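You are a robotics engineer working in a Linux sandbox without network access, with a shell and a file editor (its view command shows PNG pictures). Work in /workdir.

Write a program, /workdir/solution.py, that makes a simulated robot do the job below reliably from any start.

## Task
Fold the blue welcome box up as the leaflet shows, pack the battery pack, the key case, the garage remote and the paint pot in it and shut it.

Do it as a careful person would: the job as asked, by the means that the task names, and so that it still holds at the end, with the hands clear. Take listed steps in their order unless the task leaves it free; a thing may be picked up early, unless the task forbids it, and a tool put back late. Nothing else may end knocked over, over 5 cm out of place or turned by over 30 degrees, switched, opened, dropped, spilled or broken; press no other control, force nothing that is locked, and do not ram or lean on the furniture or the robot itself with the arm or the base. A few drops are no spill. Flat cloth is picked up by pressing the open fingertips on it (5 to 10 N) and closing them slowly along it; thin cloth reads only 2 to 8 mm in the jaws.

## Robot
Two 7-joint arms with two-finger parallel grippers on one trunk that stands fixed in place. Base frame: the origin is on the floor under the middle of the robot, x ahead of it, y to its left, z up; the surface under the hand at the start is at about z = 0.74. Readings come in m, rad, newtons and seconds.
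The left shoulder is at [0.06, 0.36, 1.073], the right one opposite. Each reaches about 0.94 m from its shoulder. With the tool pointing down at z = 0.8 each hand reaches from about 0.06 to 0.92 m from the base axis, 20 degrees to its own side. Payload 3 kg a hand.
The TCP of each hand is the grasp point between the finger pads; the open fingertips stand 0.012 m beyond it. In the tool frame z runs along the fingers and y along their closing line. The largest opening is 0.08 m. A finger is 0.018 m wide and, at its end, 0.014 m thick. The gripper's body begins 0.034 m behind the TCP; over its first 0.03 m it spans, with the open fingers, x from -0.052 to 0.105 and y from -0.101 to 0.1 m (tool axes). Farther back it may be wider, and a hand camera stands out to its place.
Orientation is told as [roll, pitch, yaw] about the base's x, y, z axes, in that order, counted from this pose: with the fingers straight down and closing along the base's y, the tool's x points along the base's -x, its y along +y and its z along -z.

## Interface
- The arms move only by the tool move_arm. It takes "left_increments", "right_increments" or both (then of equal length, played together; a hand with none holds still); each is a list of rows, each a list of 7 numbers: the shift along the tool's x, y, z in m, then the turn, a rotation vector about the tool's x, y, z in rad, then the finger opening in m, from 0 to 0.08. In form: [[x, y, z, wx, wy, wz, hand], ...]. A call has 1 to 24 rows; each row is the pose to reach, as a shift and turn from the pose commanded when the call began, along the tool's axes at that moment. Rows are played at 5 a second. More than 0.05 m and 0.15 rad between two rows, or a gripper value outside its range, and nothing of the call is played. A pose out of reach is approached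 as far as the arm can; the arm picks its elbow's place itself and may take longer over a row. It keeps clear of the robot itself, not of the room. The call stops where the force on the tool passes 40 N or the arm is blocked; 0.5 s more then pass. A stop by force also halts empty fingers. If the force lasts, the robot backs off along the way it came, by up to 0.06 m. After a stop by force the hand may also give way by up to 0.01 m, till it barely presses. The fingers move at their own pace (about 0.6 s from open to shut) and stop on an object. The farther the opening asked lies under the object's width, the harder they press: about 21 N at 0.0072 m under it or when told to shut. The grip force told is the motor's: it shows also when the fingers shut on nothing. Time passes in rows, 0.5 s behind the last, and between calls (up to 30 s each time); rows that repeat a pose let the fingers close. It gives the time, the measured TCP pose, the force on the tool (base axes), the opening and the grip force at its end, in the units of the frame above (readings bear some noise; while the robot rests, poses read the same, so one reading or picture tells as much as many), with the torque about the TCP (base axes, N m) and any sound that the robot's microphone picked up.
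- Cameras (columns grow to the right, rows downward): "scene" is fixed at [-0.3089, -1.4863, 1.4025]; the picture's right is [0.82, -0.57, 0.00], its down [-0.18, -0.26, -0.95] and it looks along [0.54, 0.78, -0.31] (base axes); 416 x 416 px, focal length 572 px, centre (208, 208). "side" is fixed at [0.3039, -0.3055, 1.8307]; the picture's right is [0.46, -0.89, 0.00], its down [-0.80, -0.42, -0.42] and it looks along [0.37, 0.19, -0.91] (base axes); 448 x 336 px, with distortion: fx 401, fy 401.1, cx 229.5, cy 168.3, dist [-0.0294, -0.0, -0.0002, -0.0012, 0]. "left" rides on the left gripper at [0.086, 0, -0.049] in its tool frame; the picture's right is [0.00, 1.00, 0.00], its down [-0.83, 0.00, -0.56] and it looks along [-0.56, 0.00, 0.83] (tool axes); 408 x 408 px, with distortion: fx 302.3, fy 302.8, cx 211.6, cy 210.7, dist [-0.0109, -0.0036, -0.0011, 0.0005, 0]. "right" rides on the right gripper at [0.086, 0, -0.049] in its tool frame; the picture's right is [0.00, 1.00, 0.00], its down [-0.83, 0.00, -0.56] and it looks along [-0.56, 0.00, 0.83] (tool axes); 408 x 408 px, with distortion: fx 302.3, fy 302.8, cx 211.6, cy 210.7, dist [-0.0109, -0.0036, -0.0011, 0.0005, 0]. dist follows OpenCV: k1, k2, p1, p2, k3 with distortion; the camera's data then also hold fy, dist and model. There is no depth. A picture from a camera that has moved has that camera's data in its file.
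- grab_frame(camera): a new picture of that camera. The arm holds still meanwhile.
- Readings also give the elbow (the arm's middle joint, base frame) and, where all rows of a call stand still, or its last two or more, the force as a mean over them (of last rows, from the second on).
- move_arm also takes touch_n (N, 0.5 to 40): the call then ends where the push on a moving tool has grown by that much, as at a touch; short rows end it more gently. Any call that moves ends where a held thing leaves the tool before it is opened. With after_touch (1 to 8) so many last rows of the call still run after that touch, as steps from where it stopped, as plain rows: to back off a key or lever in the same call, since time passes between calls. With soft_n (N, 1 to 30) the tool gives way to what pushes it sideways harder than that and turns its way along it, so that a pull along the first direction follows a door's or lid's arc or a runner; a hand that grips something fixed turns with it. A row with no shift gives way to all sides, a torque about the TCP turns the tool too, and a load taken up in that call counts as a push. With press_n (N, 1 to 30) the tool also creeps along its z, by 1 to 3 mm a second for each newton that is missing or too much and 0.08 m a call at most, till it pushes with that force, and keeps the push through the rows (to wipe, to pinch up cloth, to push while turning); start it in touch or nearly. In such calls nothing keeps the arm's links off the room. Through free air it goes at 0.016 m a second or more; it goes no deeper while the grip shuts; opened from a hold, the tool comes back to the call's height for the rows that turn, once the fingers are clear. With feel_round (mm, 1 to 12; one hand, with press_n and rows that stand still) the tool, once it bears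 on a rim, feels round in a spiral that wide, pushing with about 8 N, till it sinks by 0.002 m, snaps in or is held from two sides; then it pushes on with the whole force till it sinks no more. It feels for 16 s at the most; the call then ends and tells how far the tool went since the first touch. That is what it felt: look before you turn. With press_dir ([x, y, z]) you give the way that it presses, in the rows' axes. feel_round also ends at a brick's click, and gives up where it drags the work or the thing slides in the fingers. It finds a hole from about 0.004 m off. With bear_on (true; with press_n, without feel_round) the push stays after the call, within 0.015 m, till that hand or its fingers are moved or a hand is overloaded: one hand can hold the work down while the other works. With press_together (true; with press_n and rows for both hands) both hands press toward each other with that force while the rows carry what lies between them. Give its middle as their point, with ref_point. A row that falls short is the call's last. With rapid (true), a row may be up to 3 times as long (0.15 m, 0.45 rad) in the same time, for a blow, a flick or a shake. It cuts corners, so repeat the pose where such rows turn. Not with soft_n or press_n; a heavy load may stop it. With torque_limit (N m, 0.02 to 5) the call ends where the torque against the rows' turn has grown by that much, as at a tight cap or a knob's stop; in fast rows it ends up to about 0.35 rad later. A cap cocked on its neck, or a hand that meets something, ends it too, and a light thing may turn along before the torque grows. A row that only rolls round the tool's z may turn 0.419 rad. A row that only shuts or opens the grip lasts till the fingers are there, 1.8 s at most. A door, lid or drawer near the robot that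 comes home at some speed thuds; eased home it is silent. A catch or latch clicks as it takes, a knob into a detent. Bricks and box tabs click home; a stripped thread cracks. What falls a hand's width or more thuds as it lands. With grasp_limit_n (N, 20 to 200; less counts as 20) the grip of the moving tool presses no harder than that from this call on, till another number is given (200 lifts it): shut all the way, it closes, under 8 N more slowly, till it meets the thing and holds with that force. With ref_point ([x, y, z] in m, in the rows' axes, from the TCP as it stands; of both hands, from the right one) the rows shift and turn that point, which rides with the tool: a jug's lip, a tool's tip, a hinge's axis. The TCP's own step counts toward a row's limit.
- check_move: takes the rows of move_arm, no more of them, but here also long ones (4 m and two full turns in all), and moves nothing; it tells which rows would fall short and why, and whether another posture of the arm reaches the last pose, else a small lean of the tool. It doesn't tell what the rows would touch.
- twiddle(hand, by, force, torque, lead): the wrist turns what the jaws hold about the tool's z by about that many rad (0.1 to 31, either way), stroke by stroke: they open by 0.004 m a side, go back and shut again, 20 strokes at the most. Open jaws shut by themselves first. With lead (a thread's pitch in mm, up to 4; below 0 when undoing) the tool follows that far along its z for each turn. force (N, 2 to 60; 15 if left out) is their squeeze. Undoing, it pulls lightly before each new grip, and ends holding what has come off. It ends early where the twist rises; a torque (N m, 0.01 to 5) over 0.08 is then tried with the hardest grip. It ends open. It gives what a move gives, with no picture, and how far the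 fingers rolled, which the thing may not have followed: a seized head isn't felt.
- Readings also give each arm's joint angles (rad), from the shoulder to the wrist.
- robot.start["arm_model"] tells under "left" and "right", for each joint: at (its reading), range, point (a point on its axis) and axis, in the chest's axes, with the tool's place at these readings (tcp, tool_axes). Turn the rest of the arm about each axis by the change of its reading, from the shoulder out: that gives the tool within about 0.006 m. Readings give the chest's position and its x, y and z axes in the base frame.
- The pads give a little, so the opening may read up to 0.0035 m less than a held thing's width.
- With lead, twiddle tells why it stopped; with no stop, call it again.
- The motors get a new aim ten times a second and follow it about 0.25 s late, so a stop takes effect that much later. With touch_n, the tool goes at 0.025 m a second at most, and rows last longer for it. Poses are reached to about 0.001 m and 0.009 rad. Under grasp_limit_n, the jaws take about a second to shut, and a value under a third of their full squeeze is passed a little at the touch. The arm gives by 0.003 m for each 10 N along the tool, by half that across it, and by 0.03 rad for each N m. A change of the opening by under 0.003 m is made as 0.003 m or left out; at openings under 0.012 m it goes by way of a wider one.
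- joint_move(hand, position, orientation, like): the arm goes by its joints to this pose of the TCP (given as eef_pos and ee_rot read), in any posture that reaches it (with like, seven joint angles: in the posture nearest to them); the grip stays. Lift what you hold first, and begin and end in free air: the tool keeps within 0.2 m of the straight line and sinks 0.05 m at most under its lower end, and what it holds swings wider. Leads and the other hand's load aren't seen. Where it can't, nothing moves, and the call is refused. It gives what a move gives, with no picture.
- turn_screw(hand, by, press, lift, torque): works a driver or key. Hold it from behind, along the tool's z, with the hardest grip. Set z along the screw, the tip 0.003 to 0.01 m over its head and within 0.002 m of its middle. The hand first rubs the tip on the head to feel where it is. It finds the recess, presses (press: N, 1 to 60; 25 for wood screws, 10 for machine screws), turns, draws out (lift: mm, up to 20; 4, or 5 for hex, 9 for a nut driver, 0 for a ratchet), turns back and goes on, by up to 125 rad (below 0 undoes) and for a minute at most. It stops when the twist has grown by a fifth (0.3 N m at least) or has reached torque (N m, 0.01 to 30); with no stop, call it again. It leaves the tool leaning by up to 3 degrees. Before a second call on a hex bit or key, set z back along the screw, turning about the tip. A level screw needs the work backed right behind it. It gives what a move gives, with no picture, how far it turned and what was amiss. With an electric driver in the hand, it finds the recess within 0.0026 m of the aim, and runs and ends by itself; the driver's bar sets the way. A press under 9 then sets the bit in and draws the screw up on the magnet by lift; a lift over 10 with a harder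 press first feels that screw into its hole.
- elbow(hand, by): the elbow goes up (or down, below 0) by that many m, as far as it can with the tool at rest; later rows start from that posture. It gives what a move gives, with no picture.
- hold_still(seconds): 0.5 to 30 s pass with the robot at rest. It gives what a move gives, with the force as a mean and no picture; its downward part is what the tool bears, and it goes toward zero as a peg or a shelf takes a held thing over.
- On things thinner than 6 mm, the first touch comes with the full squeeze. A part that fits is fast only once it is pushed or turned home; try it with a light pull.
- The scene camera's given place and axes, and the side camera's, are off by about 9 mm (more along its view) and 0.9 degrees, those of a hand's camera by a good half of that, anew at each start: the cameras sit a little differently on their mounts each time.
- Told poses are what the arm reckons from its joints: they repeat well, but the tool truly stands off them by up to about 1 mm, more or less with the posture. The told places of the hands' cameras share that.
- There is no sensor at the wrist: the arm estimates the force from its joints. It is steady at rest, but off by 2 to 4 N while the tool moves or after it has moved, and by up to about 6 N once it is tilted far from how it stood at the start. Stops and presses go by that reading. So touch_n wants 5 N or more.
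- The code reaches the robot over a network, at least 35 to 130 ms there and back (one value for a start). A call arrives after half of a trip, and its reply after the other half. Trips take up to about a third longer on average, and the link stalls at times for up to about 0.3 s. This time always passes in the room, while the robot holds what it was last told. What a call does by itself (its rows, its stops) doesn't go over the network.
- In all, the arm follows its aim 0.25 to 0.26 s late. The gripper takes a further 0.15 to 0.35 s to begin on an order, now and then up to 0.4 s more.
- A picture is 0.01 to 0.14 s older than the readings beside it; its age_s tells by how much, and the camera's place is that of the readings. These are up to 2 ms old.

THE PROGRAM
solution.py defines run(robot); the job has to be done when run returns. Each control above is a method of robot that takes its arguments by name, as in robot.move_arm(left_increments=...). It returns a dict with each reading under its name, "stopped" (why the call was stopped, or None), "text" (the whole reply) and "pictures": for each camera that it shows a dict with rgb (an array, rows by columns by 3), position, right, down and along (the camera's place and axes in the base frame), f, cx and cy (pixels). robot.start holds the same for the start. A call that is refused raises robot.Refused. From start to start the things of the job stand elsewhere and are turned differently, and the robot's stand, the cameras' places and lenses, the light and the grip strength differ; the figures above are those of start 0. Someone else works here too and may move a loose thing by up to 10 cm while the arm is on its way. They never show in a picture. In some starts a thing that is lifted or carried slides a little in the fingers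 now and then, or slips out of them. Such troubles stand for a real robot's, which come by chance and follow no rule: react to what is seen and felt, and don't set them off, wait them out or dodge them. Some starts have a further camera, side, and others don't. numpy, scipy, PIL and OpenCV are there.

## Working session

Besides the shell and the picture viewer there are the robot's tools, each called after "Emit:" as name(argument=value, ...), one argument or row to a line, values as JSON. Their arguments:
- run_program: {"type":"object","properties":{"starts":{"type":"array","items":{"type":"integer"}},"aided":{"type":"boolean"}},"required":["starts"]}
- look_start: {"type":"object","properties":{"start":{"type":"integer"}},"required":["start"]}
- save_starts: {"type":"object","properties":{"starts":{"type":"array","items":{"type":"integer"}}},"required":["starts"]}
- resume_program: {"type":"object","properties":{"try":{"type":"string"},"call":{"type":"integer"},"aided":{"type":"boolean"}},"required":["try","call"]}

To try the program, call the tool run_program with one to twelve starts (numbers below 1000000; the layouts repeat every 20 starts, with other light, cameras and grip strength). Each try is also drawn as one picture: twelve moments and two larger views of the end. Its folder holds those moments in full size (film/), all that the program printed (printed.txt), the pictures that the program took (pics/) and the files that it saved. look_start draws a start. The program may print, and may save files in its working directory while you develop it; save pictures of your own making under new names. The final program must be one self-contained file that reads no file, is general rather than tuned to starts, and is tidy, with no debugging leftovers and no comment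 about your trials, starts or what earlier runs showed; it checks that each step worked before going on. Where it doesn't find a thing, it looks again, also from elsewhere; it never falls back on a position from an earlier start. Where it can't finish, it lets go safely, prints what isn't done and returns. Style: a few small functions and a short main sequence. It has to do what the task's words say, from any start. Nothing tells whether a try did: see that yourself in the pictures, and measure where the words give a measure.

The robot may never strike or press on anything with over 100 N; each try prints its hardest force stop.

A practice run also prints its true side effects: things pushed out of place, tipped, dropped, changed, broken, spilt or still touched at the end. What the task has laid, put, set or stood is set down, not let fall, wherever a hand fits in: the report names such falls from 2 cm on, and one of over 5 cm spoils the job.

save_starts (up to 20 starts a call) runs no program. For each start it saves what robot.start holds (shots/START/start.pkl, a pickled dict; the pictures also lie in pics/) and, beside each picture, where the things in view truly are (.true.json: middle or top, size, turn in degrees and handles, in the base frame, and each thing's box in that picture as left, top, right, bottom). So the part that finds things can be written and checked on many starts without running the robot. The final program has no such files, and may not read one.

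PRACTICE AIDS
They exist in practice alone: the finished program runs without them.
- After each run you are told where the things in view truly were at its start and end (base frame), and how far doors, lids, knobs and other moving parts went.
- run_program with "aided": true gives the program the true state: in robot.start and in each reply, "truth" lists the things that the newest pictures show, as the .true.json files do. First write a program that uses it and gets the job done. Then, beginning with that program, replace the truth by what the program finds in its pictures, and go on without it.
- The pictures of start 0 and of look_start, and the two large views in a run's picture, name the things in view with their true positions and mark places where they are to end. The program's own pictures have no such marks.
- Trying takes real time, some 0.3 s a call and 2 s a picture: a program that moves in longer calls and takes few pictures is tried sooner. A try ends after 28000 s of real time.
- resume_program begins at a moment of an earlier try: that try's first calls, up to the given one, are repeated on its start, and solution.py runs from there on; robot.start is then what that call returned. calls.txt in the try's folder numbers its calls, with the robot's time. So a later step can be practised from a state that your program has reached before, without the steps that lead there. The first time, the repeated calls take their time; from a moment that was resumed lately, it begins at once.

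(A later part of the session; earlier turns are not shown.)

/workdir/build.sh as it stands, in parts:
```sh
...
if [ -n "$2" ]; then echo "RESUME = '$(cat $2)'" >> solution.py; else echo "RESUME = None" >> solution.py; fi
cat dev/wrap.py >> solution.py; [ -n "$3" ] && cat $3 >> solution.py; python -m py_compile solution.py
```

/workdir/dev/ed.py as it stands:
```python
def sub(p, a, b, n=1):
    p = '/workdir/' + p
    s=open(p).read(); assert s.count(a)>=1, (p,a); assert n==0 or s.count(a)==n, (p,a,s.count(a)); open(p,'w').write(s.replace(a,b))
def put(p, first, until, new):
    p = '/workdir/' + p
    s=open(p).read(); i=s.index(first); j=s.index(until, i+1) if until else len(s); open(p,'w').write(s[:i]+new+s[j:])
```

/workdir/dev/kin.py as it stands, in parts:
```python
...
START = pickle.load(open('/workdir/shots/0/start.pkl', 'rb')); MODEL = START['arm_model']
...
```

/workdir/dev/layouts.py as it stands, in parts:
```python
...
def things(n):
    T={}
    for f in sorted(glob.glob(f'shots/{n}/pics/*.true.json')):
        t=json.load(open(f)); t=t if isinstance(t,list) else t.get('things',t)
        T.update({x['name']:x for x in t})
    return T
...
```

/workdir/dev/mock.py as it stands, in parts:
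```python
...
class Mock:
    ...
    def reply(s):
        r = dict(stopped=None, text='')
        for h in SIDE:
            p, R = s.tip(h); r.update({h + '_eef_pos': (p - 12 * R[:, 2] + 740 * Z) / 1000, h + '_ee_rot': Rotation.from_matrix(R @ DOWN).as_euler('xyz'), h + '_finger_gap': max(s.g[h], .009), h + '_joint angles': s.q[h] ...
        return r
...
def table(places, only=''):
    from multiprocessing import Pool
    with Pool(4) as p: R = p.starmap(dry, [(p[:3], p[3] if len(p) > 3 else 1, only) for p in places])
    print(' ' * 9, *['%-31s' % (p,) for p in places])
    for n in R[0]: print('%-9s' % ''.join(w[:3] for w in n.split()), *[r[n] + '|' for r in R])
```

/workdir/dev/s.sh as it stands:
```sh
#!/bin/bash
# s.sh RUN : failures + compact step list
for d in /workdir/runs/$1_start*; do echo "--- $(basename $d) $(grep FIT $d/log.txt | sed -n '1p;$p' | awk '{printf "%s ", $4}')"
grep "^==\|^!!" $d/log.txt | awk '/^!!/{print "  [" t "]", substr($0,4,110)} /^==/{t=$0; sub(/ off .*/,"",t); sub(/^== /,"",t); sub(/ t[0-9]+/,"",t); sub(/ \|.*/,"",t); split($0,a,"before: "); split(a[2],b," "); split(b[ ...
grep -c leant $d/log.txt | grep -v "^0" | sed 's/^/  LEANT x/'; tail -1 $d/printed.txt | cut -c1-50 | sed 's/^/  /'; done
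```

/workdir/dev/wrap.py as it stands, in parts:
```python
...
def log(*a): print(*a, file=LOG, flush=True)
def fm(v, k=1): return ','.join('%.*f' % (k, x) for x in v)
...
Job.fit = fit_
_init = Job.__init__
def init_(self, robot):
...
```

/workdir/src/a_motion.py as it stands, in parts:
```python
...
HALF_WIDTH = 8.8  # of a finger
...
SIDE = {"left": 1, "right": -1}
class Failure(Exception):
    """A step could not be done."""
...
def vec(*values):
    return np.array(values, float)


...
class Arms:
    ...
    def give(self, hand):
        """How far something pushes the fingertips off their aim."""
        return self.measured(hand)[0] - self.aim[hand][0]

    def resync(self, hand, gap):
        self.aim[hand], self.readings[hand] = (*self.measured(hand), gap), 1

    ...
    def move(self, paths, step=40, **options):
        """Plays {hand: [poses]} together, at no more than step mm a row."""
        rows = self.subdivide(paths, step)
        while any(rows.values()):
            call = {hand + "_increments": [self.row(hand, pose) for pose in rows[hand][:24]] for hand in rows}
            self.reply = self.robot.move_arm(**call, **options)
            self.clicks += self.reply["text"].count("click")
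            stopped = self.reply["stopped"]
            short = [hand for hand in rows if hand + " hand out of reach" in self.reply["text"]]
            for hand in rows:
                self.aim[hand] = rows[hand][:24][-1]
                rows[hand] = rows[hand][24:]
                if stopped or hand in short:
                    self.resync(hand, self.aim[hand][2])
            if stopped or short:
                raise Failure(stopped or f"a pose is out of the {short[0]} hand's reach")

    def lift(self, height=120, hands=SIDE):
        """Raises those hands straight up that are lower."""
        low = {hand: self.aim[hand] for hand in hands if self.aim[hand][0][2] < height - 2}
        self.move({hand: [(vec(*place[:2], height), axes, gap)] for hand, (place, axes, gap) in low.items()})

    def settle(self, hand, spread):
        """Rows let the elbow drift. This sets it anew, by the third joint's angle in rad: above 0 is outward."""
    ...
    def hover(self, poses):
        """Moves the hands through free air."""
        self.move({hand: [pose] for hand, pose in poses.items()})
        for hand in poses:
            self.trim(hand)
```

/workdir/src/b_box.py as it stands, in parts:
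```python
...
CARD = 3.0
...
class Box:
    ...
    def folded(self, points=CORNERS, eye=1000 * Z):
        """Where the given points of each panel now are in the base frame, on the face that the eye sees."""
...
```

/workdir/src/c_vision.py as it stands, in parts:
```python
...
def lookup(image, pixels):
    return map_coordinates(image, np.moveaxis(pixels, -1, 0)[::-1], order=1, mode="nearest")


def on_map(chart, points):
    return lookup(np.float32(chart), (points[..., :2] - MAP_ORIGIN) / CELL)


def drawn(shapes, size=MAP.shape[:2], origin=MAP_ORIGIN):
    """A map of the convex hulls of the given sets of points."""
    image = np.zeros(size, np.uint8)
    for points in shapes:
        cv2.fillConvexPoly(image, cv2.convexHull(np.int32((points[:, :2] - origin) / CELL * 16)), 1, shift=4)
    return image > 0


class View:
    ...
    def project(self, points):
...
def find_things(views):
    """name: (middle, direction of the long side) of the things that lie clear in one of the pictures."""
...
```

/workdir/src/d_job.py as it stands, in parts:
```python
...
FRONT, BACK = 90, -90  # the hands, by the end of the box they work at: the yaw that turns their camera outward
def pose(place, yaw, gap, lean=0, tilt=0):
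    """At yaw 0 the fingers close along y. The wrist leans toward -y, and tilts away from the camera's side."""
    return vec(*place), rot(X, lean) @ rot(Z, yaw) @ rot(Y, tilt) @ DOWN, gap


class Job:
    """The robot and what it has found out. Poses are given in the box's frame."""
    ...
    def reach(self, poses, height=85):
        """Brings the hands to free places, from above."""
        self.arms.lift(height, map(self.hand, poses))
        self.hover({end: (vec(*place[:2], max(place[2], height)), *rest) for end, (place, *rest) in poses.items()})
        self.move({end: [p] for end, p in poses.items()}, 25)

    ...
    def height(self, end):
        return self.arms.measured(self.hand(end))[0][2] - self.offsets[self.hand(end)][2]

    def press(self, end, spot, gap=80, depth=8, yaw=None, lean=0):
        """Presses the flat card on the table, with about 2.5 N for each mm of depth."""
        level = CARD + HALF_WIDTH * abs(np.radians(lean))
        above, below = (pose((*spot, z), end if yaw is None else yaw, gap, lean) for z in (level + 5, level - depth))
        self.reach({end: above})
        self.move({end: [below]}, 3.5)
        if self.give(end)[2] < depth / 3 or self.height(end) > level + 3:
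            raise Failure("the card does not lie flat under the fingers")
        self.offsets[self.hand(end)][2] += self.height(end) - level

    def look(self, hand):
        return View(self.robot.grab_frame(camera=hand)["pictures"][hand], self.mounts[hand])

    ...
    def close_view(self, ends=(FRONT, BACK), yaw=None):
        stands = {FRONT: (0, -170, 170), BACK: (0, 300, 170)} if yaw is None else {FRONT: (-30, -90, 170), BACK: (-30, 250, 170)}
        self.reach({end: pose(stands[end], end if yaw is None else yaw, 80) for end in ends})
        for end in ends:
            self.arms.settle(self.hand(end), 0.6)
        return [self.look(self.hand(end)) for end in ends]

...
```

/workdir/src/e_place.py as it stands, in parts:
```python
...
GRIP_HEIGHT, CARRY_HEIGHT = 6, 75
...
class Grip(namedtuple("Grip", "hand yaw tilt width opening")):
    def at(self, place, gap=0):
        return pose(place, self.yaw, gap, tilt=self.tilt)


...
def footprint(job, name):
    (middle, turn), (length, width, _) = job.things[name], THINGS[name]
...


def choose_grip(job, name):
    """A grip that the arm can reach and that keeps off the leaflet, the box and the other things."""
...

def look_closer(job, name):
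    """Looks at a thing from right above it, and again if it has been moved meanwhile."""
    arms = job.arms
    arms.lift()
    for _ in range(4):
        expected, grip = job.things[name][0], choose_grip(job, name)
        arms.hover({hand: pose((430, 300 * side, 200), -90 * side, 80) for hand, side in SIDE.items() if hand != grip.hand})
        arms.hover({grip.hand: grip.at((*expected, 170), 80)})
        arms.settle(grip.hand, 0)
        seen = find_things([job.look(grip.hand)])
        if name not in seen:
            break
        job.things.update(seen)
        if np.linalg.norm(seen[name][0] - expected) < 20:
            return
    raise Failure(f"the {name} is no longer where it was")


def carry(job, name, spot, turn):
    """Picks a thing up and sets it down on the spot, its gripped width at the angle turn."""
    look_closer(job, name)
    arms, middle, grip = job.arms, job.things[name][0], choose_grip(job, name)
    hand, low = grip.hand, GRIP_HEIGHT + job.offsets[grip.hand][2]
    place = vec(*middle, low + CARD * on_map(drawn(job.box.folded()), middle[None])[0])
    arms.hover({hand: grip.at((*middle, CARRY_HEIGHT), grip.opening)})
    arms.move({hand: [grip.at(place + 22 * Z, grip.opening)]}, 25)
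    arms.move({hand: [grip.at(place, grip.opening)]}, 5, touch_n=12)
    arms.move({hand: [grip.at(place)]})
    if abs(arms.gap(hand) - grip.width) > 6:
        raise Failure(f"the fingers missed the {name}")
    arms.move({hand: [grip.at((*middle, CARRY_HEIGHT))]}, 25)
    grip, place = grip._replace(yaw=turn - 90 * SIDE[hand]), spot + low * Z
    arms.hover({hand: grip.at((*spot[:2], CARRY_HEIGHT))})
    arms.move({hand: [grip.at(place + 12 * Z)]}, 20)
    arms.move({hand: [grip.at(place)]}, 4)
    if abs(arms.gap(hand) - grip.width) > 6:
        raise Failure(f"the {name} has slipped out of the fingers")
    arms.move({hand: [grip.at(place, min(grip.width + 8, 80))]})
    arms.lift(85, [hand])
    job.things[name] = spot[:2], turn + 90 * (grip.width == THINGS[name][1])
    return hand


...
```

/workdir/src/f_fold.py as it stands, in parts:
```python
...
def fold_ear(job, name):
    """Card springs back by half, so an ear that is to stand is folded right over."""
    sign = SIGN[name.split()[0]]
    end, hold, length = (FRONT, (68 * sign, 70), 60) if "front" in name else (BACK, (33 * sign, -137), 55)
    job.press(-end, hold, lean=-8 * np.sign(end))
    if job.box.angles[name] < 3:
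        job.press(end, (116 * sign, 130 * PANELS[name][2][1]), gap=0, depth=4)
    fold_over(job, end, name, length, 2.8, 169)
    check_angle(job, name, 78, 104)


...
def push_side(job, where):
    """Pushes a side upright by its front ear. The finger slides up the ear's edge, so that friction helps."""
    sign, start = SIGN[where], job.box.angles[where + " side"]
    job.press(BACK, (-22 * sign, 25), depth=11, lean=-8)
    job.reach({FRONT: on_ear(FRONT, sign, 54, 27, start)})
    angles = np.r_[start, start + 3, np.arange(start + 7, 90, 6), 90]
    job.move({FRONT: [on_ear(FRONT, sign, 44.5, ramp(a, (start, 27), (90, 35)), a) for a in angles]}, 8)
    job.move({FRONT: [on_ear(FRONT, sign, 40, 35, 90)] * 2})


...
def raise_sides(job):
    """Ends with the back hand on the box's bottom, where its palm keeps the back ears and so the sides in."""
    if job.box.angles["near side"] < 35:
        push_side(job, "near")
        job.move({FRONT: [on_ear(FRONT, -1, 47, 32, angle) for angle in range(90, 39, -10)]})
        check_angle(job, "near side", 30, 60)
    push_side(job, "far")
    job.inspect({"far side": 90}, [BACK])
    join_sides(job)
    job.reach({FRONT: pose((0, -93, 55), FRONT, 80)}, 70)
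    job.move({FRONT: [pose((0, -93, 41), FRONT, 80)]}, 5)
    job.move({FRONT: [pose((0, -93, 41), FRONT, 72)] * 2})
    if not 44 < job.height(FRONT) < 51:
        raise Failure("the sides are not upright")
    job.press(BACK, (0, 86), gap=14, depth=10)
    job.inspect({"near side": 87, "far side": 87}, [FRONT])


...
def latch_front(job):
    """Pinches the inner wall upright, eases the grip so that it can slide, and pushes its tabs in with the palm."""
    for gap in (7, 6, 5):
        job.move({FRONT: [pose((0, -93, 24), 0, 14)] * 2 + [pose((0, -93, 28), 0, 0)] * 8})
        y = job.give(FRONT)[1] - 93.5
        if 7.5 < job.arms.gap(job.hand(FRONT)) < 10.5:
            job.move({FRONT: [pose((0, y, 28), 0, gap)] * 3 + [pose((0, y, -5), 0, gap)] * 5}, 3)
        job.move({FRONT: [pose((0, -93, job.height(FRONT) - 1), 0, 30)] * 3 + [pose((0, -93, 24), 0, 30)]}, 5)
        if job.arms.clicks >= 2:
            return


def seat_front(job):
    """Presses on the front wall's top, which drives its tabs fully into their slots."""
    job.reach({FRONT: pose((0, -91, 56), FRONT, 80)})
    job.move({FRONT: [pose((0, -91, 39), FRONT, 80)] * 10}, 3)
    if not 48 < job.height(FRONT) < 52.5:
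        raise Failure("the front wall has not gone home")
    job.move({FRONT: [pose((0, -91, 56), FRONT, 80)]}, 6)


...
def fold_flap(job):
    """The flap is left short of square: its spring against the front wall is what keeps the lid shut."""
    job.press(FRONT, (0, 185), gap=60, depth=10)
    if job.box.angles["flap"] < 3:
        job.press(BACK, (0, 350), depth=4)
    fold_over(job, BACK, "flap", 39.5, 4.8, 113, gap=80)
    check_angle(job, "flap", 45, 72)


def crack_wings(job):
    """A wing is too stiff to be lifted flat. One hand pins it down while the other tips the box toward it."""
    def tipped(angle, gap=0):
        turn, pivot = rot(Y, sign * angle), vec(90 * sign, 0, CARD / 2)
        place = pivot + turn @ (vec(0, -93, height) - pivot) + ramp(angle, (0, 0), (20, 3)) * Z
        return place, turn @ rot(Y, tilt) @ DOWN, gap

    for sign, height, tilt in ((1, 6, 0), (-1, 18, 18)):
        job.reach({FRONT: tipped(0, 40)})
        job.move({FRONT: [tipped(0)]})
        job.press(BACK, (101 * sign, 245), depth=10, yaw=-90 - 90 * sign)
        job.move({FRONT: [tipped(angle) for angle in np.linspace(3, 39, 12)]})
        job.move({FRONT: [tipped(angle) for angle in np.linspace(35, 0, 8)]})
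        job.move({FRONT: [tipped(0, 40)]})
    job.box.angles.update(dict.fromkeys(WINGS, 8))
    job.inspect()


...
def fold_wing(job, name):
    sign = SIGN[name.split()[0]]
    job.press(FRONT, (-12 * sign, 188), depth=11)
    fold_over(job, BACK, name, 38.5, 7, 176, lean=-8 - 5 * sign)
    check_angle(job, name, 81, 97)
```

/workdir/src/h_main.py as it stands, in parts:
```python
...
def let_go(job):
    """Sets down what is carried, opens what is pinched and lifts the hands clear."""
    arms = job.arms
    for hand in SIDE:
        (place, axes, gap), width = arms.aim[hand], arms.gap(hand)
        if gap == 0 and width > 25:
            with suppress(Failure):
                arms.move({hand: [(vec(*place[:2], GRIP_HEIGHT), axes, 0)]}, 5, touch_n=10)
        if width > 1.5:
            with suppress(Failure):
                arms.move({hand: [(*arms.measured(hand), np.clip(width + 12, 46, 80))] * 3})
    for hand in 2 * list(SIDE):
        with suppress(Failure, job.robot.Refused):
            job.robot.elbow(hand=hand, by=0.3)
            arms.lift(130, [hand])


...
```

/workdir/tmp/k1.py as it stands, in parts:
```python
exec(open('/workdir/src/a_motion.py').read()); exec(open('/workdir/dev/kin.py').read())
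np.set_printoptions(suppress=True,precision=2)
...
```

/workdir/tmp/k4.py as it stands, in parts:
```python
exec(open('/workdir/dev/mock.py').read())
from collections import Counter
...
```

```bash
cd /workdir && cat > dev/l.sh <<'E'
#!/bin/bash
# l.sh RUN START FROM TO
grep -v "^!!" /workdir/runs/$1_start$2/log.txt | awk -v a=$3 -v b=$4 '{n=$1; if(n=="FIT"||n=="=="||n=="SEE")n=$2; sub(/#/,"",n); if(n+0>=a&&n+0<=b)print}' | sed 's/ hand out of reach, approached as far as the arm can://g; s/(the readings.*//' | cut -c1-190
E
chmod +x dev/l.sh && python - <<'E'
exec(open('dev/ed.py').read())
sub('src/a_motion.py','''                if stopped or hand in short:
                    self.resync(hand, self.aim[hand][2])
''','''            for hand in SIDE if stopped else short:
                self.resync(hand, self.aim[hand][2])
''')
put('src/d_job.py','    def press(','    def look(','''    def bear(self, end, touch, force):
        """From the pose touch, pushes down with the force in N."""
        (place, axes, gap), lack = touch, force
        for _ in range(3):
            if lack > 3:
                place = place - lack / 3.4 * Z
                self.move({end: [(place, axes, gap)]}, 3.5)
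                lack = force - self.arms.reply[self.hand(end) + "_force"][2]

    def press(self, end, spot, force, gap=80, yaw=None, lean=0):
        """Holds the flat card down on the table."""
        level, yaw = CARD + HALF_WIDTH * abs(np.radians(lean)), end if yaw is None else yaw
        self.reach({end: pose((*spot, level + 5), yaw, gap, lean)})
        self.bear(end, pose((*spot, level), yaw, gap, lean), force)
        if self.give(end)[2] < force / 10 or self.height(end) > level + 3:
            raise Failure("the card does not lie flat under the fingers")
        self.offsets[self.hand(end)][2] += self.height(end) - level

''')
sub('src/d_job.py','BACK: (0, 300, 170)','BACK: (0, 340, 170)')
f='src/f_fold.py'
sub(f,'job.press(-end, hold, lean','job.press(-end, hold, 20, lean')
sub(f,'[2][1]), gap=0, depth=4)','[2][1]), 10, gap=0)')
sub(f,'25), depth=11, lean=-8)','25), 24, lean=-8)')
sub(f,'(0, 86), gap=14, depth=10)','(0, 86), 24, gap=14)')
sub(f,'(0, 185), gap=60, depth=10)','(0, 185), 23, gap=60)')
sub(f,'(0, 350), depth=4)','(0, 350), 10)')
sub(f,'245), depth=10, yaw','245), 23, yaw')
sub(f,'188), depth=11)','188), 26)')
sub(f,'lean=-8 - 5 * sign','lean=-11 - 2 * sign')
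sub(f,'for gap in (7, 6, 5):','for gap in (7, 7, 6, 6, 5, 5):')
sub(f,'''            job.move({FRONT: [pose((0, y, 28), 0, gap)] * 3 + [pose((0, y, -5), 0, gap)] * 5}, 3)
''','''            job.move({FRONT: [pose((0, y, 28), 0, gap)] * 2})
            job.bear(FRONT, pose((0, y, 6), 0, gap), 28)
''')
sub(f,'''    job.move({FRONT: [pose((0, -91, 39), FRONT, 80)] * 10}, 3)
''','''    job.bear(FRONT, pose((0, -91, 50), FRONT, 80), 27)
''')
put('src/e_place.py','def look_closer','    arms.move({hand: [grip.at(place)]})','''def lies_ready(job, name, hand):
    """Whether the thing still lies where it was last seen."""
    view, middle = job.look(hand), vec(*job.things[name][0], 0)
    points = middle + 0.85 * (footprint(job, name) - middle) + 9 * Z
    return lookup(np.float32(view.table | view.card), view.project(points)).mean() < 0.25


def approach(job, name):
    """Brings the open fingers just above a thing, and follows it if it is moved meanwhile."""
    arms = job.arms
    for _ in range(5):
        expected, grip = job.things[name][0], choose_grip(job, name)
        arms.lift()
        arms.hover({hand: pose((430, 300 * side, 200), -90 * side, 80) for hand, side in SIDE.items() if hand != grip.hand})
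        arms.hover({grip.hand: grip.at((*expected, 170), 80)})
        arms.settle(grip.hand, 0)
        seen = find_things([job.look(grip.hand)])
        if name not in seen:
            break
        job.things.update(seen)
        middle, new = seen[name][0], choose_grip(job, name)
        if np.linalg.norm(middle - expected) < 20 and new.hand == grip.hand:
            arms.hover({new.hand: new.at((*middle, CARRY_HEIGHT), new.opening)})
            arms.move({new.hand: [new.at((*middle, 32), new.opening)]}, 25)
            if lies_ready(job, name, new.hand):
                return new
    raise Failure(f"the {name} is no longer where it was")


def carry(job, name, spot, turn):
    """Picks a thing up and sets it down on the spot, its gripped width at the angle turn."""
    arms, grip = job.arms, approach(job, name)
    hand, middle, low = grip.hand, job.things[name][0], GRIP_HEIGHT + job.offsets[grip.hand][2]
    place = vec(*middle, low + CARD * on_map(drawn(job.box.folded()), middle[None])[0])
    arms.move({hand: [grip.at(place, grip.opening)]}, 3, touch_n=10)
''')
sub('src/h_main.py','''    for hand in 2 * list(SIDE):
        with suppress(Failure, job.robot.Refused):
            job.robot.elbow(hand=hand, by=0.3)
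            arms.lift(130, [hand])''','''    for hands in (SIDE, ["left"], ["right"], ["left"]):
        with suppress(Failure):
            arms.lift(130, hands)''')
sub('dev/wrap.py','_init = Job.__init__','''_ready = lies_ready
def lies_ready(job, name, hand):
    seen = []; look = job.look; job.look = lambda h: seen.append(look(h)) or seen[0]
    ok = _ready(job, name, hand); del job.look; v, m = seen[0], vec(*job.things[name][0], 0); t = TRUTH.get(name)
    log(' SEE #%d' % CALLS[0], name, ok, '%.2f' % lookup(np.float32(v.table | v.card), v.project(m + .85 * (footprint(job, name) - m) + 9 * Z)).mean(), t and 'err ' + fm([*(m[:2] - 1000 * np.array(t['centre'][:2])), (job.things[name][1] - t['yaw'] + 45) % 90 - 45]))
    return ok
_init = Job.__init__''')
sub('dev/mock.py',"h + '_joint angles': s.q[h].copy()","h + '_joint angles': s.q[h].copy(), h + '_force': (0, 0, 30)")
sub('dev/s.sh','''/^!!/{print''','''/^!!/&&++n<=6{print''')
E
./build.sh
```

```text
(no output)
```

Emit:
run_program(
  starts=[30,23,22,27],
  aided=true,
)

```text
start 30: the program ran to its end; ended at 188 s after 139 calls; force stops 2, the hardest at 40 N; side effects: none; picture: runs/052_start30/film.png
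truly, at the start (base frame, m): blue welcome box middle [0.449, 0.132, 0.741], turned 176.0 degrees; battery pack middle [0.546, 0.408, 0.748], turned -93.0 degrees; blue welcome box inside top [0.449, 0.13, 0.743], turned 176.0 degrees; key case middle [0.395, -0.321, 0.749], turned 96.0 degrees; garage remote middle [0.576, -0.31, 0.748], turned 22.0 degrees; paint pot middle [0.604, 0.49, 0.75], turned 6.0 degrees; blue welcome box left lid wing middle [0.539, -0.114, 0.741], turned to 0.0 degrees (shut 90.0, open 0.0); blue welcome box lid middle [0.433, -0.104, 0.741], turned to 0.0 degrees (shut 90.0, open 0.0); blue welcome box lid flap middle [0.426, -0.215, 0.741], turned to 0.0 degrees (shut 90.0, open 0.0); blue welcome box left back ear middle [0.556, 0.004, 0.741], turned to 0.0 degrees (shut 90.0, open 0.0); blue welcome box inner wall middle [0.461, 0.306, 0.741], turned to 0.0 degrees (shut 90.0, open 0.0); blue welcome box back wall middle [0.441, 0.011, 0.741], turned to -0.0 degrees (shut 90.0, open 0.0); blue welcome box wall top middle [0.459, 0.279, 0.741], turned to -0.0 degrees (shut 90.0, open 0.0); blue welcome box front wall middle [0.457, 0.252, 0.741], turned to -0.0 degrees (shut 90.0, open 0.0); blue welcome box right lid wing middle [0.327, -0.1, 0.741], turned to 0.0 degrees (shut 90.0, open 0.0); blue welcome box left front ear middle [0.573, 0.246, 0.741], turned to -0.0 degrees (shut 90.0, open 0.0)
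truly, at the end (base frame, m): blue welcome box middle [0.444, -0.001, 0.742], turned -170.0 degrees; battery pack middle [0.546, 0.408, 0.748], turned -93.0 degrees; blue welcome box inside top [0.444, -0.002, 0.743], turned -170.0 degrees; key case middle [0.426, -0.467, 0.749], turned 90.0 degrees; garage remote middle [0.654, -0.39, 0.748], turned 0.0 degrees; paint pot middle [0.604, 0.49, 0.75], turned 6.0 degrees; blue welcome box right back ear middle [0.345, -0.111, 0.768], turned to 92.5 degrees (shut 90.0, open 0.0); blue welcome box right side middle [0.33, -0.02, 0.742], turned to 0.0 degrees (shut 90.0, open 0.0); blue welcome box back wall middle [0.464, -0.12, 0.742], turned to 0.2 degrees (shut 90.0, open 0.0); blue welcome box inner wall middle [0.415, 0.172, 0.742], turned to -0.0 degrees (shut 90.0, open 0.0); blue welcome box wall top middle [0.419, 0.146, 0.742], turned to 0.6 degrees (shut 90.0, open 0.0); blue welcome box front wall middle [0.424, 0.119, 0.742], turned to -0.0 degrees (shut 90.0, open 0.0); blue welcome box right front ear middle [0.31, 0.101, 0.742], turned to 0.0 degrees (shut 90.0, open 0.0); blue welcome box left front ear middle [0.537, 0.139, 0.742], turned to -0.0 degrees (shut 90.0, open 0.0); blue welcome box right lid wing middle [0.379, -0.254, 0.742], turned to 0.0 degrees (shut 90.0, open 0.0); blue welcome box lid middle [0.483, -0.234, 0.742], turned to -0.3 degrees (shut 90.0, open 0.0)
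truly, parts that move: blue welcome box left lid wing turns from 90 (shut) to 0 (open) degrees: 0 at the start, 0 to 0 on the way, -0 at the end; blue welcome box lid turns from 90 (shut) to 0 (open) degrees: 0 at the start, -0.3 to 0.1 on the way, -0.3 at the end; blue welcome box lid flap turns from 90 (shut) to 0 (open) degrees: 0 at the start, 0 to 0 on the way, 0 at the end; blue welcome box left back ear turns from 90 (shut) to 0 (open) degrees: 0 at the start, 0 to 0.1 on the way, 0.1 at the end; blue welcome box inner wall turns from 90 (shut) to 0 (open) degrees: 0 at the start, 0 to 0 on the way, -0 at the end; blue welcome box back wall turns from 90 (shut) to 0 (open) degrees: -0 at the start, -0.2 to 0.4 on the way, 0.2 at the end; blue welcome box wall top turns from 90 (shut) to 0 (open) degrees: -0 at the start, -0 to 0.7 on the way, 0.6 at the end; blue welcome box front wall turns from 90 (shut) to 0 (open) degrees: -0 at the start, -0.1 to -0 on the way, -0 at the end
Could not fold the near front ear: stopped in row 4 (right hand): the force on the tool passed its limit at 40 N (the readings are from after the stop); the commanded pose is now the measured one.
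Could not fold the near front ear: the card does not lie flat under the fingers.
Could not fold the near front ear: stopped in row 4 (right hand): the force on the tool passed its limit at 40 N (the readings are from after the stop); the commanded pose is now the measured one.
Could not fold the near front ear: the card does not lie flat under the fingers.
Not done: fold the near front ear, fold the far front ear, fold the far back ear, fold the walls, fold the flap, crease the wings, slide the box aside, fold the near wing, fold the far wing, slide the box back, pack the battery pack, pack the key case, pack the garage remote, pack the paint pot, crease the back wall, shut the lid

start 23: the program ran to its end; ended at 369 s after 257 calls; force stops 0; side effects: none; picture: runs/052_start23/film.png
truly, at the start (base frame, m): blue welcome box middle [0.435, 0.02, 0.741], turned 0.0 degrees; battery pack middle [0.683, 0.533, 0.748], turned 87.0 degrees; blue welcome box inside top [0.435, 0.022, 0.743], turned 0.0 degrees; key case middle [0.373, -0.235, 0.749], turned 16.0 degrees; garage remote middle [0.552, -0.288, 0.748], turned -37.0 degrees; paint pot middle [0.472, 0.527, 0.75], turned 44.0 degrees; blue welcome box lid middle [0.436, 0.256, 0.741], turned to 0.0 degrees (shut 90.0, open 0.0); blue welcome box right lid wing middle [0.542, 0.259, 0.741], turned to 0.0 degrees (shut 90.0, open 0.0); blue welcome box back wall middle [0.436, 0.141, 0.741], turned to -0.0 degrees (shut 90.0, open 0.0); blue welcome box lid flap middle [0.436, 0.367, 0.741], turned to 0.0 degrees (shut 90.0, open 0.0); blue welcome box right back ear middle [0.551, 0.14, 0.741], turned to 0.0 degrees (shut 90.0, open 0.0); blue welcome box left lid wing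 middle [0.33, 0.26, 0.741], turned to 0.0 degrees (shut 90.0, open 0.0); blue welcome box left back ear middle [0.32, 0.141, 0.741], turned to 0.0 degrees (shut 90.0, open 0.0); blue welcome box front wall middle [0.435, -0.101, 0.741], turned to -0.0 degrees (shut 90.0, open 0.0); blue welcome box wall top middle [0.435, -0.128, 0.741], turned to -0.0 degrees (shut 90.0, open 0.0); blue welcome box right front ear middle [0.551, -0.103, 0.741], turned to -0.0 degrees (shut 90.0, open 0.0)
truly, at the end (base frame, m): blue welcome box middle [0.433, 0.078, 0.741], turned -5.0 degrees; battery pack middle [0.683, 0.533, 0.748], turned 87.0 degrees; blue welcome box inside top [0.434, 0.08, 0.743], turned -5.0 degrees; key case middle [0.438, -0.394, 0.749], turned 90.0 degrees; garage remote middle [0.552, -0.288, 0.748], turned -37.0 degrees; paint pot middle [0.472, 0.527, 0.75], turned 44.0 degrees; blue welcome box back wall middle [0.445, 0.199, 0.742], turned to 0.1 degrees (shut 90.0, open 0.0); blue welcome box right back ear middle [0.507, 0.166, 0.766], turned to 88.2 degrees (shut 90.0, open 0.0); blue welcome box left back ear middle [0.378, 0.178, 0.766], turned to 89.4 degrees (shut 90.0, open 0.0); blue welcome box lid middle [0.456, 0.314, 0.742], turned to -0.1 degrees (shut 90.0, open 0.0); blue welcome box right lid wing middle [0.561, 0.307, 0.742], turned to 0.0 degrees (shut 90.0, open 0.0); blue welcome box left lid wing middle [0.351, 0.327, 0.742], turned to 0.0 degrees (shut 90.0, open 0.0); blue welcome box lid flap middle [0.466, 0.424, 0.741], turned to 0.0 degrees (shut 90.0, open 0.0); blue welcome box right side middle [0.525, 0.07, 0.766], turned to 88.9 degrees (shut 90.0, open 0.0); blue welcome box left side middle [0.342, 0.087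, 0.766], turned to 88.9 degrees (shut 90.0, open 0.0); blue welcome box wall top middle [0.425, -0.015, 0.79], turned to 85.2 degrees (shut 90.0, open 0.0)
truly, parts that move: blue welcome box lid turns from 90 (shut) to 0 (open) degrees: 0 at the start, -0.3 to 0 on the way, -0.1 at the end; blue welcome box right lid wing turns from 90 (shut) to 0 (open) degrees: 0 at the start, 0 to 0 on the way, 0 at the end; blue welcome box back wall turns from 90 (shut) to 0 (open) degrees: -0 at the start, -0.1 to 0.9 on the way, 0.1 at the end; blue welcome box lid flap turns from 90 (shut) to 0 (open) degrees: 0 at the start, 0 to 0 on the way, 0 at the end; blue welcome box right back ear turns from 90 (shut) to 0 (open) degrees: 0 at the start, -0.1 to 168 on the way, 88.2 at the end; blue welcome box left lid wing turns from 90 (shut) to 0 (open) degrees: 0 at the start, 0 to 0 on the way, 0 at the end; blue welcome box left back ear turns from 90 (shut) to 0 (open) degrees: 0 at the start, -0.1 to 169.3 on the way, 89.4 at the end; blue welcome box front wall turns from 90 (shut) to 0 (open) degrees: -0 at the start, -0.2 to 90.7 on the way, 89.4 at the end
Could not fold the flap: a pose is out of the right hand's reach.
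Could not fold the flap: a pose is out of the right hand's reach.
Could not fold the flap: a pose is out of the right hand's reach.
Could not fold the flap: a pose is out of the right hand's reach.
Not done: fold the flap, crease the wings, slide the box aside, fold the near wing, fold the far wing, slide the box back, pack the battery pack, pack the key case, pack the garage remote, pack the paint pot, crease the back wall, shut the lid

start 22: the program ran to its end; ended at 195 s after 201 calls; force stops 0; side effects: none; picture: runs/052_start22/film.png
truly, at the start (base frame, m): blue welcome box middle [0.536, -0.156, 0.741], turned 19.0 degrees; battery pack middle [0.406, 0.264, 0.748], turned -141.0 degrees; blue welcome box inside top [0.535, -0.155, 0.743], turned 19.0 degrees; key case middle [0.595, -0.515, 0.749], turned -62.0 degrees; garage remote middle [0.467, -0.418, 0.748], turned -132.0 degrees; paint pot middle [0.5, 0.294, 0.75], turned 164.0 degrees; blue welcome box right lid wing middle [0.557, 0.105, 0.741], turned to 0.0 degrees (shut 90.0, open 0.0); blue welcome box left front ear middle [0.467, -0.31, 0.741], turned to -0.0 degrees (shut 90.0, open 0.0); blue welcome box inner wall middle [0.594, -0.321, 0.741], turned to 0.0 degrees (shut 90.0, open 0.0); blue welcome box wall top middle [0.585, -0.296, 0.741], turned to -0.0 degrees (shut 90.0, open 0.0); blue welcome box right back ear middle [0.605, -0.005, 0.741], turned to 0.0 degrees (shut 90.0, open 0.0); blue welcome box front wall middle [0.576, -0.27, 0.741], turned to -0.0 degrees (shut 90.0, open 0.0); blue welcome box lid middle [0.458, 0.067, 0.741], turned to 0.0 degrees (shut 90.0, open 0.0); leaflet middle [0.819, -0.098, 0.873], turned -94.0 degrees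; blue welcome box lid flap middle [0.422, 0.172, 0.741], turned to 0.0 degrees (shut 90.0, open 0.0); blue welcome box back wall middle [0.496, -0.042, 0.741], turned to -0.0 degrees (shut 90.0, open 0.0)
truly, at the end (base frame, m): blue welcome box middle [0.536, -0.156, 0.741], turned 19.0 degrees; battery pack middle [0.406, 0.264, 0.748], turned -141.0 degrees; blue welcome box inside top [0.535, -0.155, 0.743], turned 19.0 degrees; key case middle [0.595, -0.515, 0.749], turned -62.0 degrees; garage remote middle [0.467, -0.418, 0.748], turned -132.0 degrees; paint pot middle [0.5, 0.294, 0.75], turned 164.0 degrees; blue welcome box lid flap middle [0.422, 0.172, 0.741], turned to 0.0 degrees (shut 90.0, open 0.0); blue welcome box left front ear middle [0.467, -0.31, 0.741], turned to -0.0 degrees (shut 90.0, open 0.0); blue welcome box left side middle [0.427, -0.194, 0.741], turned to 0.0 degrees (shut 90.0, open 0.0); blue welcome box lid middle [0.458, 0.067, 0.741], turned to 0.0 degrees (shut 90.0, open 0.0); blue welcome box front wall middle [0.576, -0.27, 0.741], turned to -0.0 degrees (shut 90.0, open 0.0); blue welcome box wall top middle [0.585, -0.296, 0.741], turned to -0.0 degrees (shut 90.0, open 0.0); blue welcome box right lid wing middle [0.557, 0.105, 0.741], turned to 0.0 degrees (shut 90.0, open 0.0); blue welcome box inner wall middle [0.594, -0.321, 0.741], turned to 0.0 degrees (shut 90.0, open 0.0); blue welcome box left lid wing middle [0.357, 0.035, 0.741], turned to 0.0 degrees (shut 90.0, open 0.0); blue welcome box left back ear middle [0.387, -0.081, 0.741], turned to 0.0 degrees (shut 90.0, open 0.0)
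truly, parts that move: blue welcome box right lid wing turns from 90 (shut) to 0 (open) degrees: 0 at the start, 0 to 0 on the way, 0 at the end; blue welcome box left front ear turns from 90 (shut) to 0 (open) degrees: -0 at the start, -0 to -0 on the way, -0 at the end; blue welcome box inner wall turns from 90 (shut) to 0 (open) degrees: 0 at the start, 0 to 0 on the way, 0 at the end; blue welcome box wall top turns from 90 (shut) to 0 (open) degrees: -0 at the start, -0 to -0 on the way, -0 at the end; blue welcome box right back ear turns from 90 (shut) to 0 (open) degrees: 0 at the start, 0 to 0 on the way, 0 at the end; blue welcome box front wall turns from 90 (shut) to 0 (open) degrees: -0 at the start, -0 to -0 on the way, -0 at the end; blue welcome box lid turns from 90 (shut) to 0 (open) degrees: 0 at the start, 0 to 0 on the way, 0 at the end; blue welcome box lid flap turns from 90 (shut) to 0 (open) degrees: 0 at the start, 0 to 0 on the way, 0 at the end
Could not make room: the battery pack is no longer where it was.
Could not make room: the battery pack is no longer where it was.
Could not make room: the battery pack is no longer where it was.
Could not make room: the battery pack is no longer where it was.
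Not done: make room, fold the near front ear, slide the blank, fold the far front ear, fold the near back ear, fold the far back ear, fold the walls, fold the flap, crease the wings, slide the box aside, fold the near wing, fold the far wing, slide the box back, pack the battery pack, pack the key case, pack the garage remote, pack the paint pot, crease the back wall, shut the lid

start 27: the program ran to its end; ended at 197 s after 199 calls; force stops 0; side effects: none; picture: runs/052_start27/film.png
truly, at the start (base frame, m): blue welcome box middle [0.459, -0.01, 0.741], turned 19.0 degrees; battery pack middle [0.46, 0.401, 0.748], turned -21.0 degrees; blue welcome box inside top [0.458, -0.009, 0.743], turned 19.0 degrees; key case middle [0.446, -0.398, 0.749], turned -136.0 degrees; garage remote middle [0.717, -0.285, 0.748], turned -100.0 degrees; paint pot middle [0.631, 0.151, 0.75], turned 167.0 degrees; leaflet middle [0.792, 0.065, 0.873], turned -96.0 degrees; blue welcome box inner wall middle [0.517, -0.175, 0.741], turned to 0.0 degrees (shut 90.0, open 0.0); blue welcome box wall top middle [0.508, -0.15, 0.741], turned to -0.0 degrees (shut 90.0, open 0.0); blue welcome box front wall middle [0.499, -0.124, 0.741], turned to -0.0 degrees (shut 90.0, open 0.0); blue welcome box left front ear middle [0.39, -0.164, 0.741], turned to -0.0 degrees (shut 90.0, open 0.0); blue welcome box right back ear middle [0.528, 0.141, 0.741], turned to 0.0 degrees (shut 90.0, open 0.0); blue welcome box right front ear middle [0.609, -0.088, 0.741], turned to -0.0 degrees (shut 90.0, open 0.0); blue welcome box right side middle [0.568, 0.028, 0.741], turned to 0.0 degrees (shut 90.0, open 0.0); blue welcome box right lid wing middle [0.48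, 0.251, 0.741], turned to 0.0 degrees (shut 90.0, open 0.0); blue welcome box left side middle [0.35, -0.049, 0.741], turned to 0.0 degrees (shut 90.0, open 0.0)
truly, at the end (base frame, m): blue welcome box middle [0.459, -0.01, 0.741], turned 19.0 degrees; battery pack middle [0.46, 0.401, 0.748], turned -21.0 degrees; blue welcome box inside top [0.458, -0.009, 0.743], turned 19.0 degrees; key case middle [0.446, -0.398, 0.749], turned -136.0 degrees; garage remote middle [0.717, -0.285, 0.748], turned -100.0 degrees; paint pot middle [0.631, 0.151, 0.75], turned 167.0 degrees; blue welcome box lid flap middle [0.344, 0.317, 0.741], turned to 0.0 degrees (shut 90.0, open 0.0); blue welcome box right lid wing middle [0.48, 0.251, 0.741], turned to 0.0 degrees (shut 90.0, open 0.0); blue welcome box lid middle [0.381, 0.213, 0.741], turned to 0.0 degrees (shut 90.0, open 0.0); blue welcome box left front ear middle [0.39, -0.164, 0.741], turned to -0.0 degrees (shut 90.0, open 0.0); blue welcome box inner wall middle [0.517, -0.175, 0.741], turned to 0.0 degrees (shut 90.0, open 0.0); blue welcome box wall top middle [0.508, -0.15, 0.741], turned to -0.0 degrees (shut 90.0, open 0.0); blue welcome box front wall middle [0.499, -0.124, 0.741], turned to -0.0 degrees (shut 90.0, open 0.0); blue welcome box right back ear middle [0.528, 0.141, 0.741], turned to 0.0 degrees (shut 90.0, open 0.0); blue welcome box left lid wing middle [0.28, 0.181, 0.741], turned to 0.0 degrees (shut 90.0, open 0.0); blue welcome box back wall middle [0.419, 0.104, 0.741], turned to -0.0 degrees (shut 90.0, open 0.0)
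truly, parts that move: blue welcome box inner wall turns from 90 (shut) to 0 (open) degrees: 0 at the start, 0 to 0 on the way, 0 at the end; blue welcome box wall top turns from 90 (shut) to 0 (open) degrees: -0 at the start, -0 to -0 on the way, -0 at the end; blue welcome box front wall turns from 90 (shut) to 0 (open) degrees: -0 at the start, -0 to -0 on the way, -0 at the end; blue welcome box left front ear turns from 90 (shut) to 0 (open) degrees: -0 at the start, -0 to -0 on the way, -0 at the end; blue welcome box right back ear turns from 90 (shut) to 0 (open) degrees: 0 at the start, 0 to 0 on the way, 0 at the end; blue welcome box right front ear turns from 90 (shut) to 0 (open) degrees: -0 at the start, -0 to -0 on the way, -0 at the end; blue welcome box right side turns from 90 (shut) to 0 (open) degrees: 0 at the start, 0 to 0 on the way, 0 at the end; blue welcome box right lid wing turns from 90 (shut) to 0 (open) degrees: 0 at the start, 0 to 0 on the way, 0 at the end
Could not make room: the battery pack is no longer where it was.
Could not make room: the battery pack is no longer where it was.
Could not make room: the battery pack is no longer where it was.
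Could not make room: the battery pack is no longer where it was.
Not done: make room, fold the near front ear, slide the blank, fold the far front ear, fold the near back ear, fold the far back ear, fold the walls, fold the flap, crease the wings, slide the box aside, fold the near wing, fold the far wing, slide the box back, pack the battery pack, pack the key case, pack the garage remote, pack the paint pot, crease the back wall, shut the lid
```

```bash
cd /workdir && dev/s.sh 052; grep -h SEE runs/052_start*/log.txt | awk '{printf "%s %s %s | ", $4,$6,$8}'
```

```text
--- 052_start22 535.3,-155.2,19.2 535.0,-155.0,19.3 
  [#17 make room] #52 the battery pack is no longer where it was 0.29,0.21,-0.02,2.83,-0.00,0.10,-2.19 -0.43,-0.40,0.63,2.75,0.3
  [#17 make room] #101 the battery pack is no longer where it was 0.29,0.21,-0.01,2.83,0.05,0.10,-2.23 -0.49,-0.41,0.70,2.75,0.3
  [#17 make room] #149 the battery pack is no longer where it was 0.29,0.21,-0.02,2.83,0.02,0.10,-2.19 -0.56,-0.44,0.77,2.75,0.4
  [#17 make room] #198 the battery pack is no longer where it was 0.28,0.21,-0.01,2.83,0.01,0.10,-2.19 -0.30,-0.36,0.50,2.76,0.2
  END #201 gap 241#7 wall 487#1 j6 0.1 0.66
  Not done: make room, fold the near front ear, slid
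--- 052_start23 436.7,20.0,-0.0 434.5,78.1,-5.3 
  [#237 fold the flap] #238 a pose is out of the right hand's reach -0.86,-0.20,0.74,2.68,0.23,0.62,-1.96 0.64,0.84,0.45,1.49,-0.42,0
  [#237 fold the flap] #241 a pose is out of the right hand's reach -0.85,-0.20,0.74,2.68,0.23,0.62,-1.96 0.63,0.83,0.46,1.49,-0.42,0
  [#237 fold the flap] #242 a pose is out of the right hand's reach -0.85,-0.20,0.74,2.68,0.23,0.62,-1.96 0.63,0.83,0.46,1.49,-0.42,0
  [#237 fold the flap] #243 a pose is out of the right hand's reach -0.85,-0.20,0.74,2.68,0.22,0.62,-1.96 0.63,0.83,0.46,1.49,-0.42,0
  [#237 fold the flap] #246 a pose is out of the right hand's reach -0.85,-0.20,0.74,2.68,0.23,0.62,-1.96 0.63,0.81,0.46,1.50,-0.41,0
  [#237 fold the flap] #247 a pose is out of the right hand's reach -0.85,-0.20,0.74,2.68,0.23,0.62,-1.96 0.63,0.81,0.46,1.50,-0.41,0
  END #257 gap 33#228 wall 486#135 j6 -0.02 -0.07
  Not done: fold the flap, crease the wings, slide t
--- 052_start27 458.9,-9.4,19.5 458.4,-10.0,19.4 
  [#17 make room] #52 the battery pack is no longer where it was -0.08,0.27,-0.02,2.69,0.02,0.17,-0.45 -0.23,-0.36,0.41,2.77,0.2
  [#17 make room] #100 the battery pack is no longer where it was -0.08,0.28,-0.02,2.69,0.05,0.18,-0.48 -0.27,-0.36,0.47,2.77,0.
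  [#17 make room] #148 the battery pack is no longer where it was -0.10,0.28,-0.01,2.69,0.02,0.18,-0.45 -0.30,-0.37,0.50,2.76,0.
  [#17 make room] #196 the battery pack is no longer where it was -0.08,0.28,-0.02,2.69,0.05,0.17,-0.47 -0.34,-0.38,0.54,2.76,0.
  END #199 gap 241#7 wall 547#14 j6 0.17 0.64
  Not done: make room, fold the near front ear, slid
--- 052_start30 448.6,131.5,-3.8 441.8,0.1,9.4 
  [#85 fold the near front ear] #87 stopped in row 4 (right hand): the force on the tool passed its limit at 40 N (the readings are from after
  [#85 fold the near front ear] #103 the card does not lie flat under the fingers -0.26,-0.23,0.79,2.70,0.30,0.62,-1.13 0.29,0.42,0.33,2.61,-0
  [#85 fold the near front ear] #120 stopped in row 4 (right hand): the force on the tool passed its limit at 40 N (the readings are from afte
  [#85 fold the near front ear] #136 the card does not lie flat under the fingers -0.00,-0.19,0.52,2.70,0.16,0.62,-1.02 0.25,0.43,0.35,2.60,-0
  END #139 gap 83#68 wall 475#80 j6 0.04 -0.03
  Not done: fold the near front ear, fold the far fr
pack 0.50 -1.8,2.0,0.8 | pack 0.48 -1.6,2.2,0.5 | pack 0.50 -1.7,2.1,0.5 | pack 0.49 -1.8,2.1,0.6 | pack 0.47 -1.8,2.7,0.1 | pack 0.48 -1.2,2.8,0.6 | pack 0.47 -1.8,2.0,0.5 | pack 0.50 -2.0,2.4,0.8 | pack 0.50 -1.7,2.4,0.5 | pack 0.48 -2.2,2.2,0.3 | pack 0.48 -1.6,2.8,-0.2 | pack 0.47 -1.4,2.2,0.8 | pack 0.49 -1.4,1.9,1.6 | pack 0.48 -1.5,2.1,1.4 | pack 0.48 -1.9,2.4,0.8 | pack 0.49 -1.4,2.2,0.5 | pack 0.53 -1.5,2.1,1.8 | pack 0.50 -1.8,2.2,0.1 | pack 0.47 -1.9,2.0,0.5 | pack 0.49 -1.9,1.7,0.2 | case 1.00 -0.5,95.8,-8.3 | case 0.03 0.5,-0.6,-0.4 | pack 0.29 -1.6,2.5,1.6 | pack 0.31 -1.4,1.9,0.4 | pack 0.29 -1.4,1.9,0.8 | pack 0.27 -1.4,2.7,2.6 | pack 0.27 -1.5,2.7,2.6 | pack 0.27 -1.8,2.9,2.6 | pack 0.27 -1.3,2.4,2.6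 | pack 0.29 -1.3,2.2,0.8 | pack 0.29 -1.5,2.5,1.6 | pack 0.29 -1.3,2.2,1.7 | pack 0.27 -1.3,2.5,2.6 | pack 0.31 -1.8,1.6,-0.3 | pack 0.28 -1.4,2.2,1.9 | pack 0.29 -1.3,2.1,1.3 | pack 0.28 -1.5,2.2,1.7 | pack 0.27 -1.4,2.2,2.6 | pack 0.27 -1.4,2.4,2.6 | pack 0.27 -1.4,2.2,2.6 | pack 0.29 -1.6,2.1,1.3 | pack 0.27 -1.4,2.4,2.6 | case 0.07 -1.7,0.9,0.2 | remote 0.00 0.0,-0.3,0.4 | 
```

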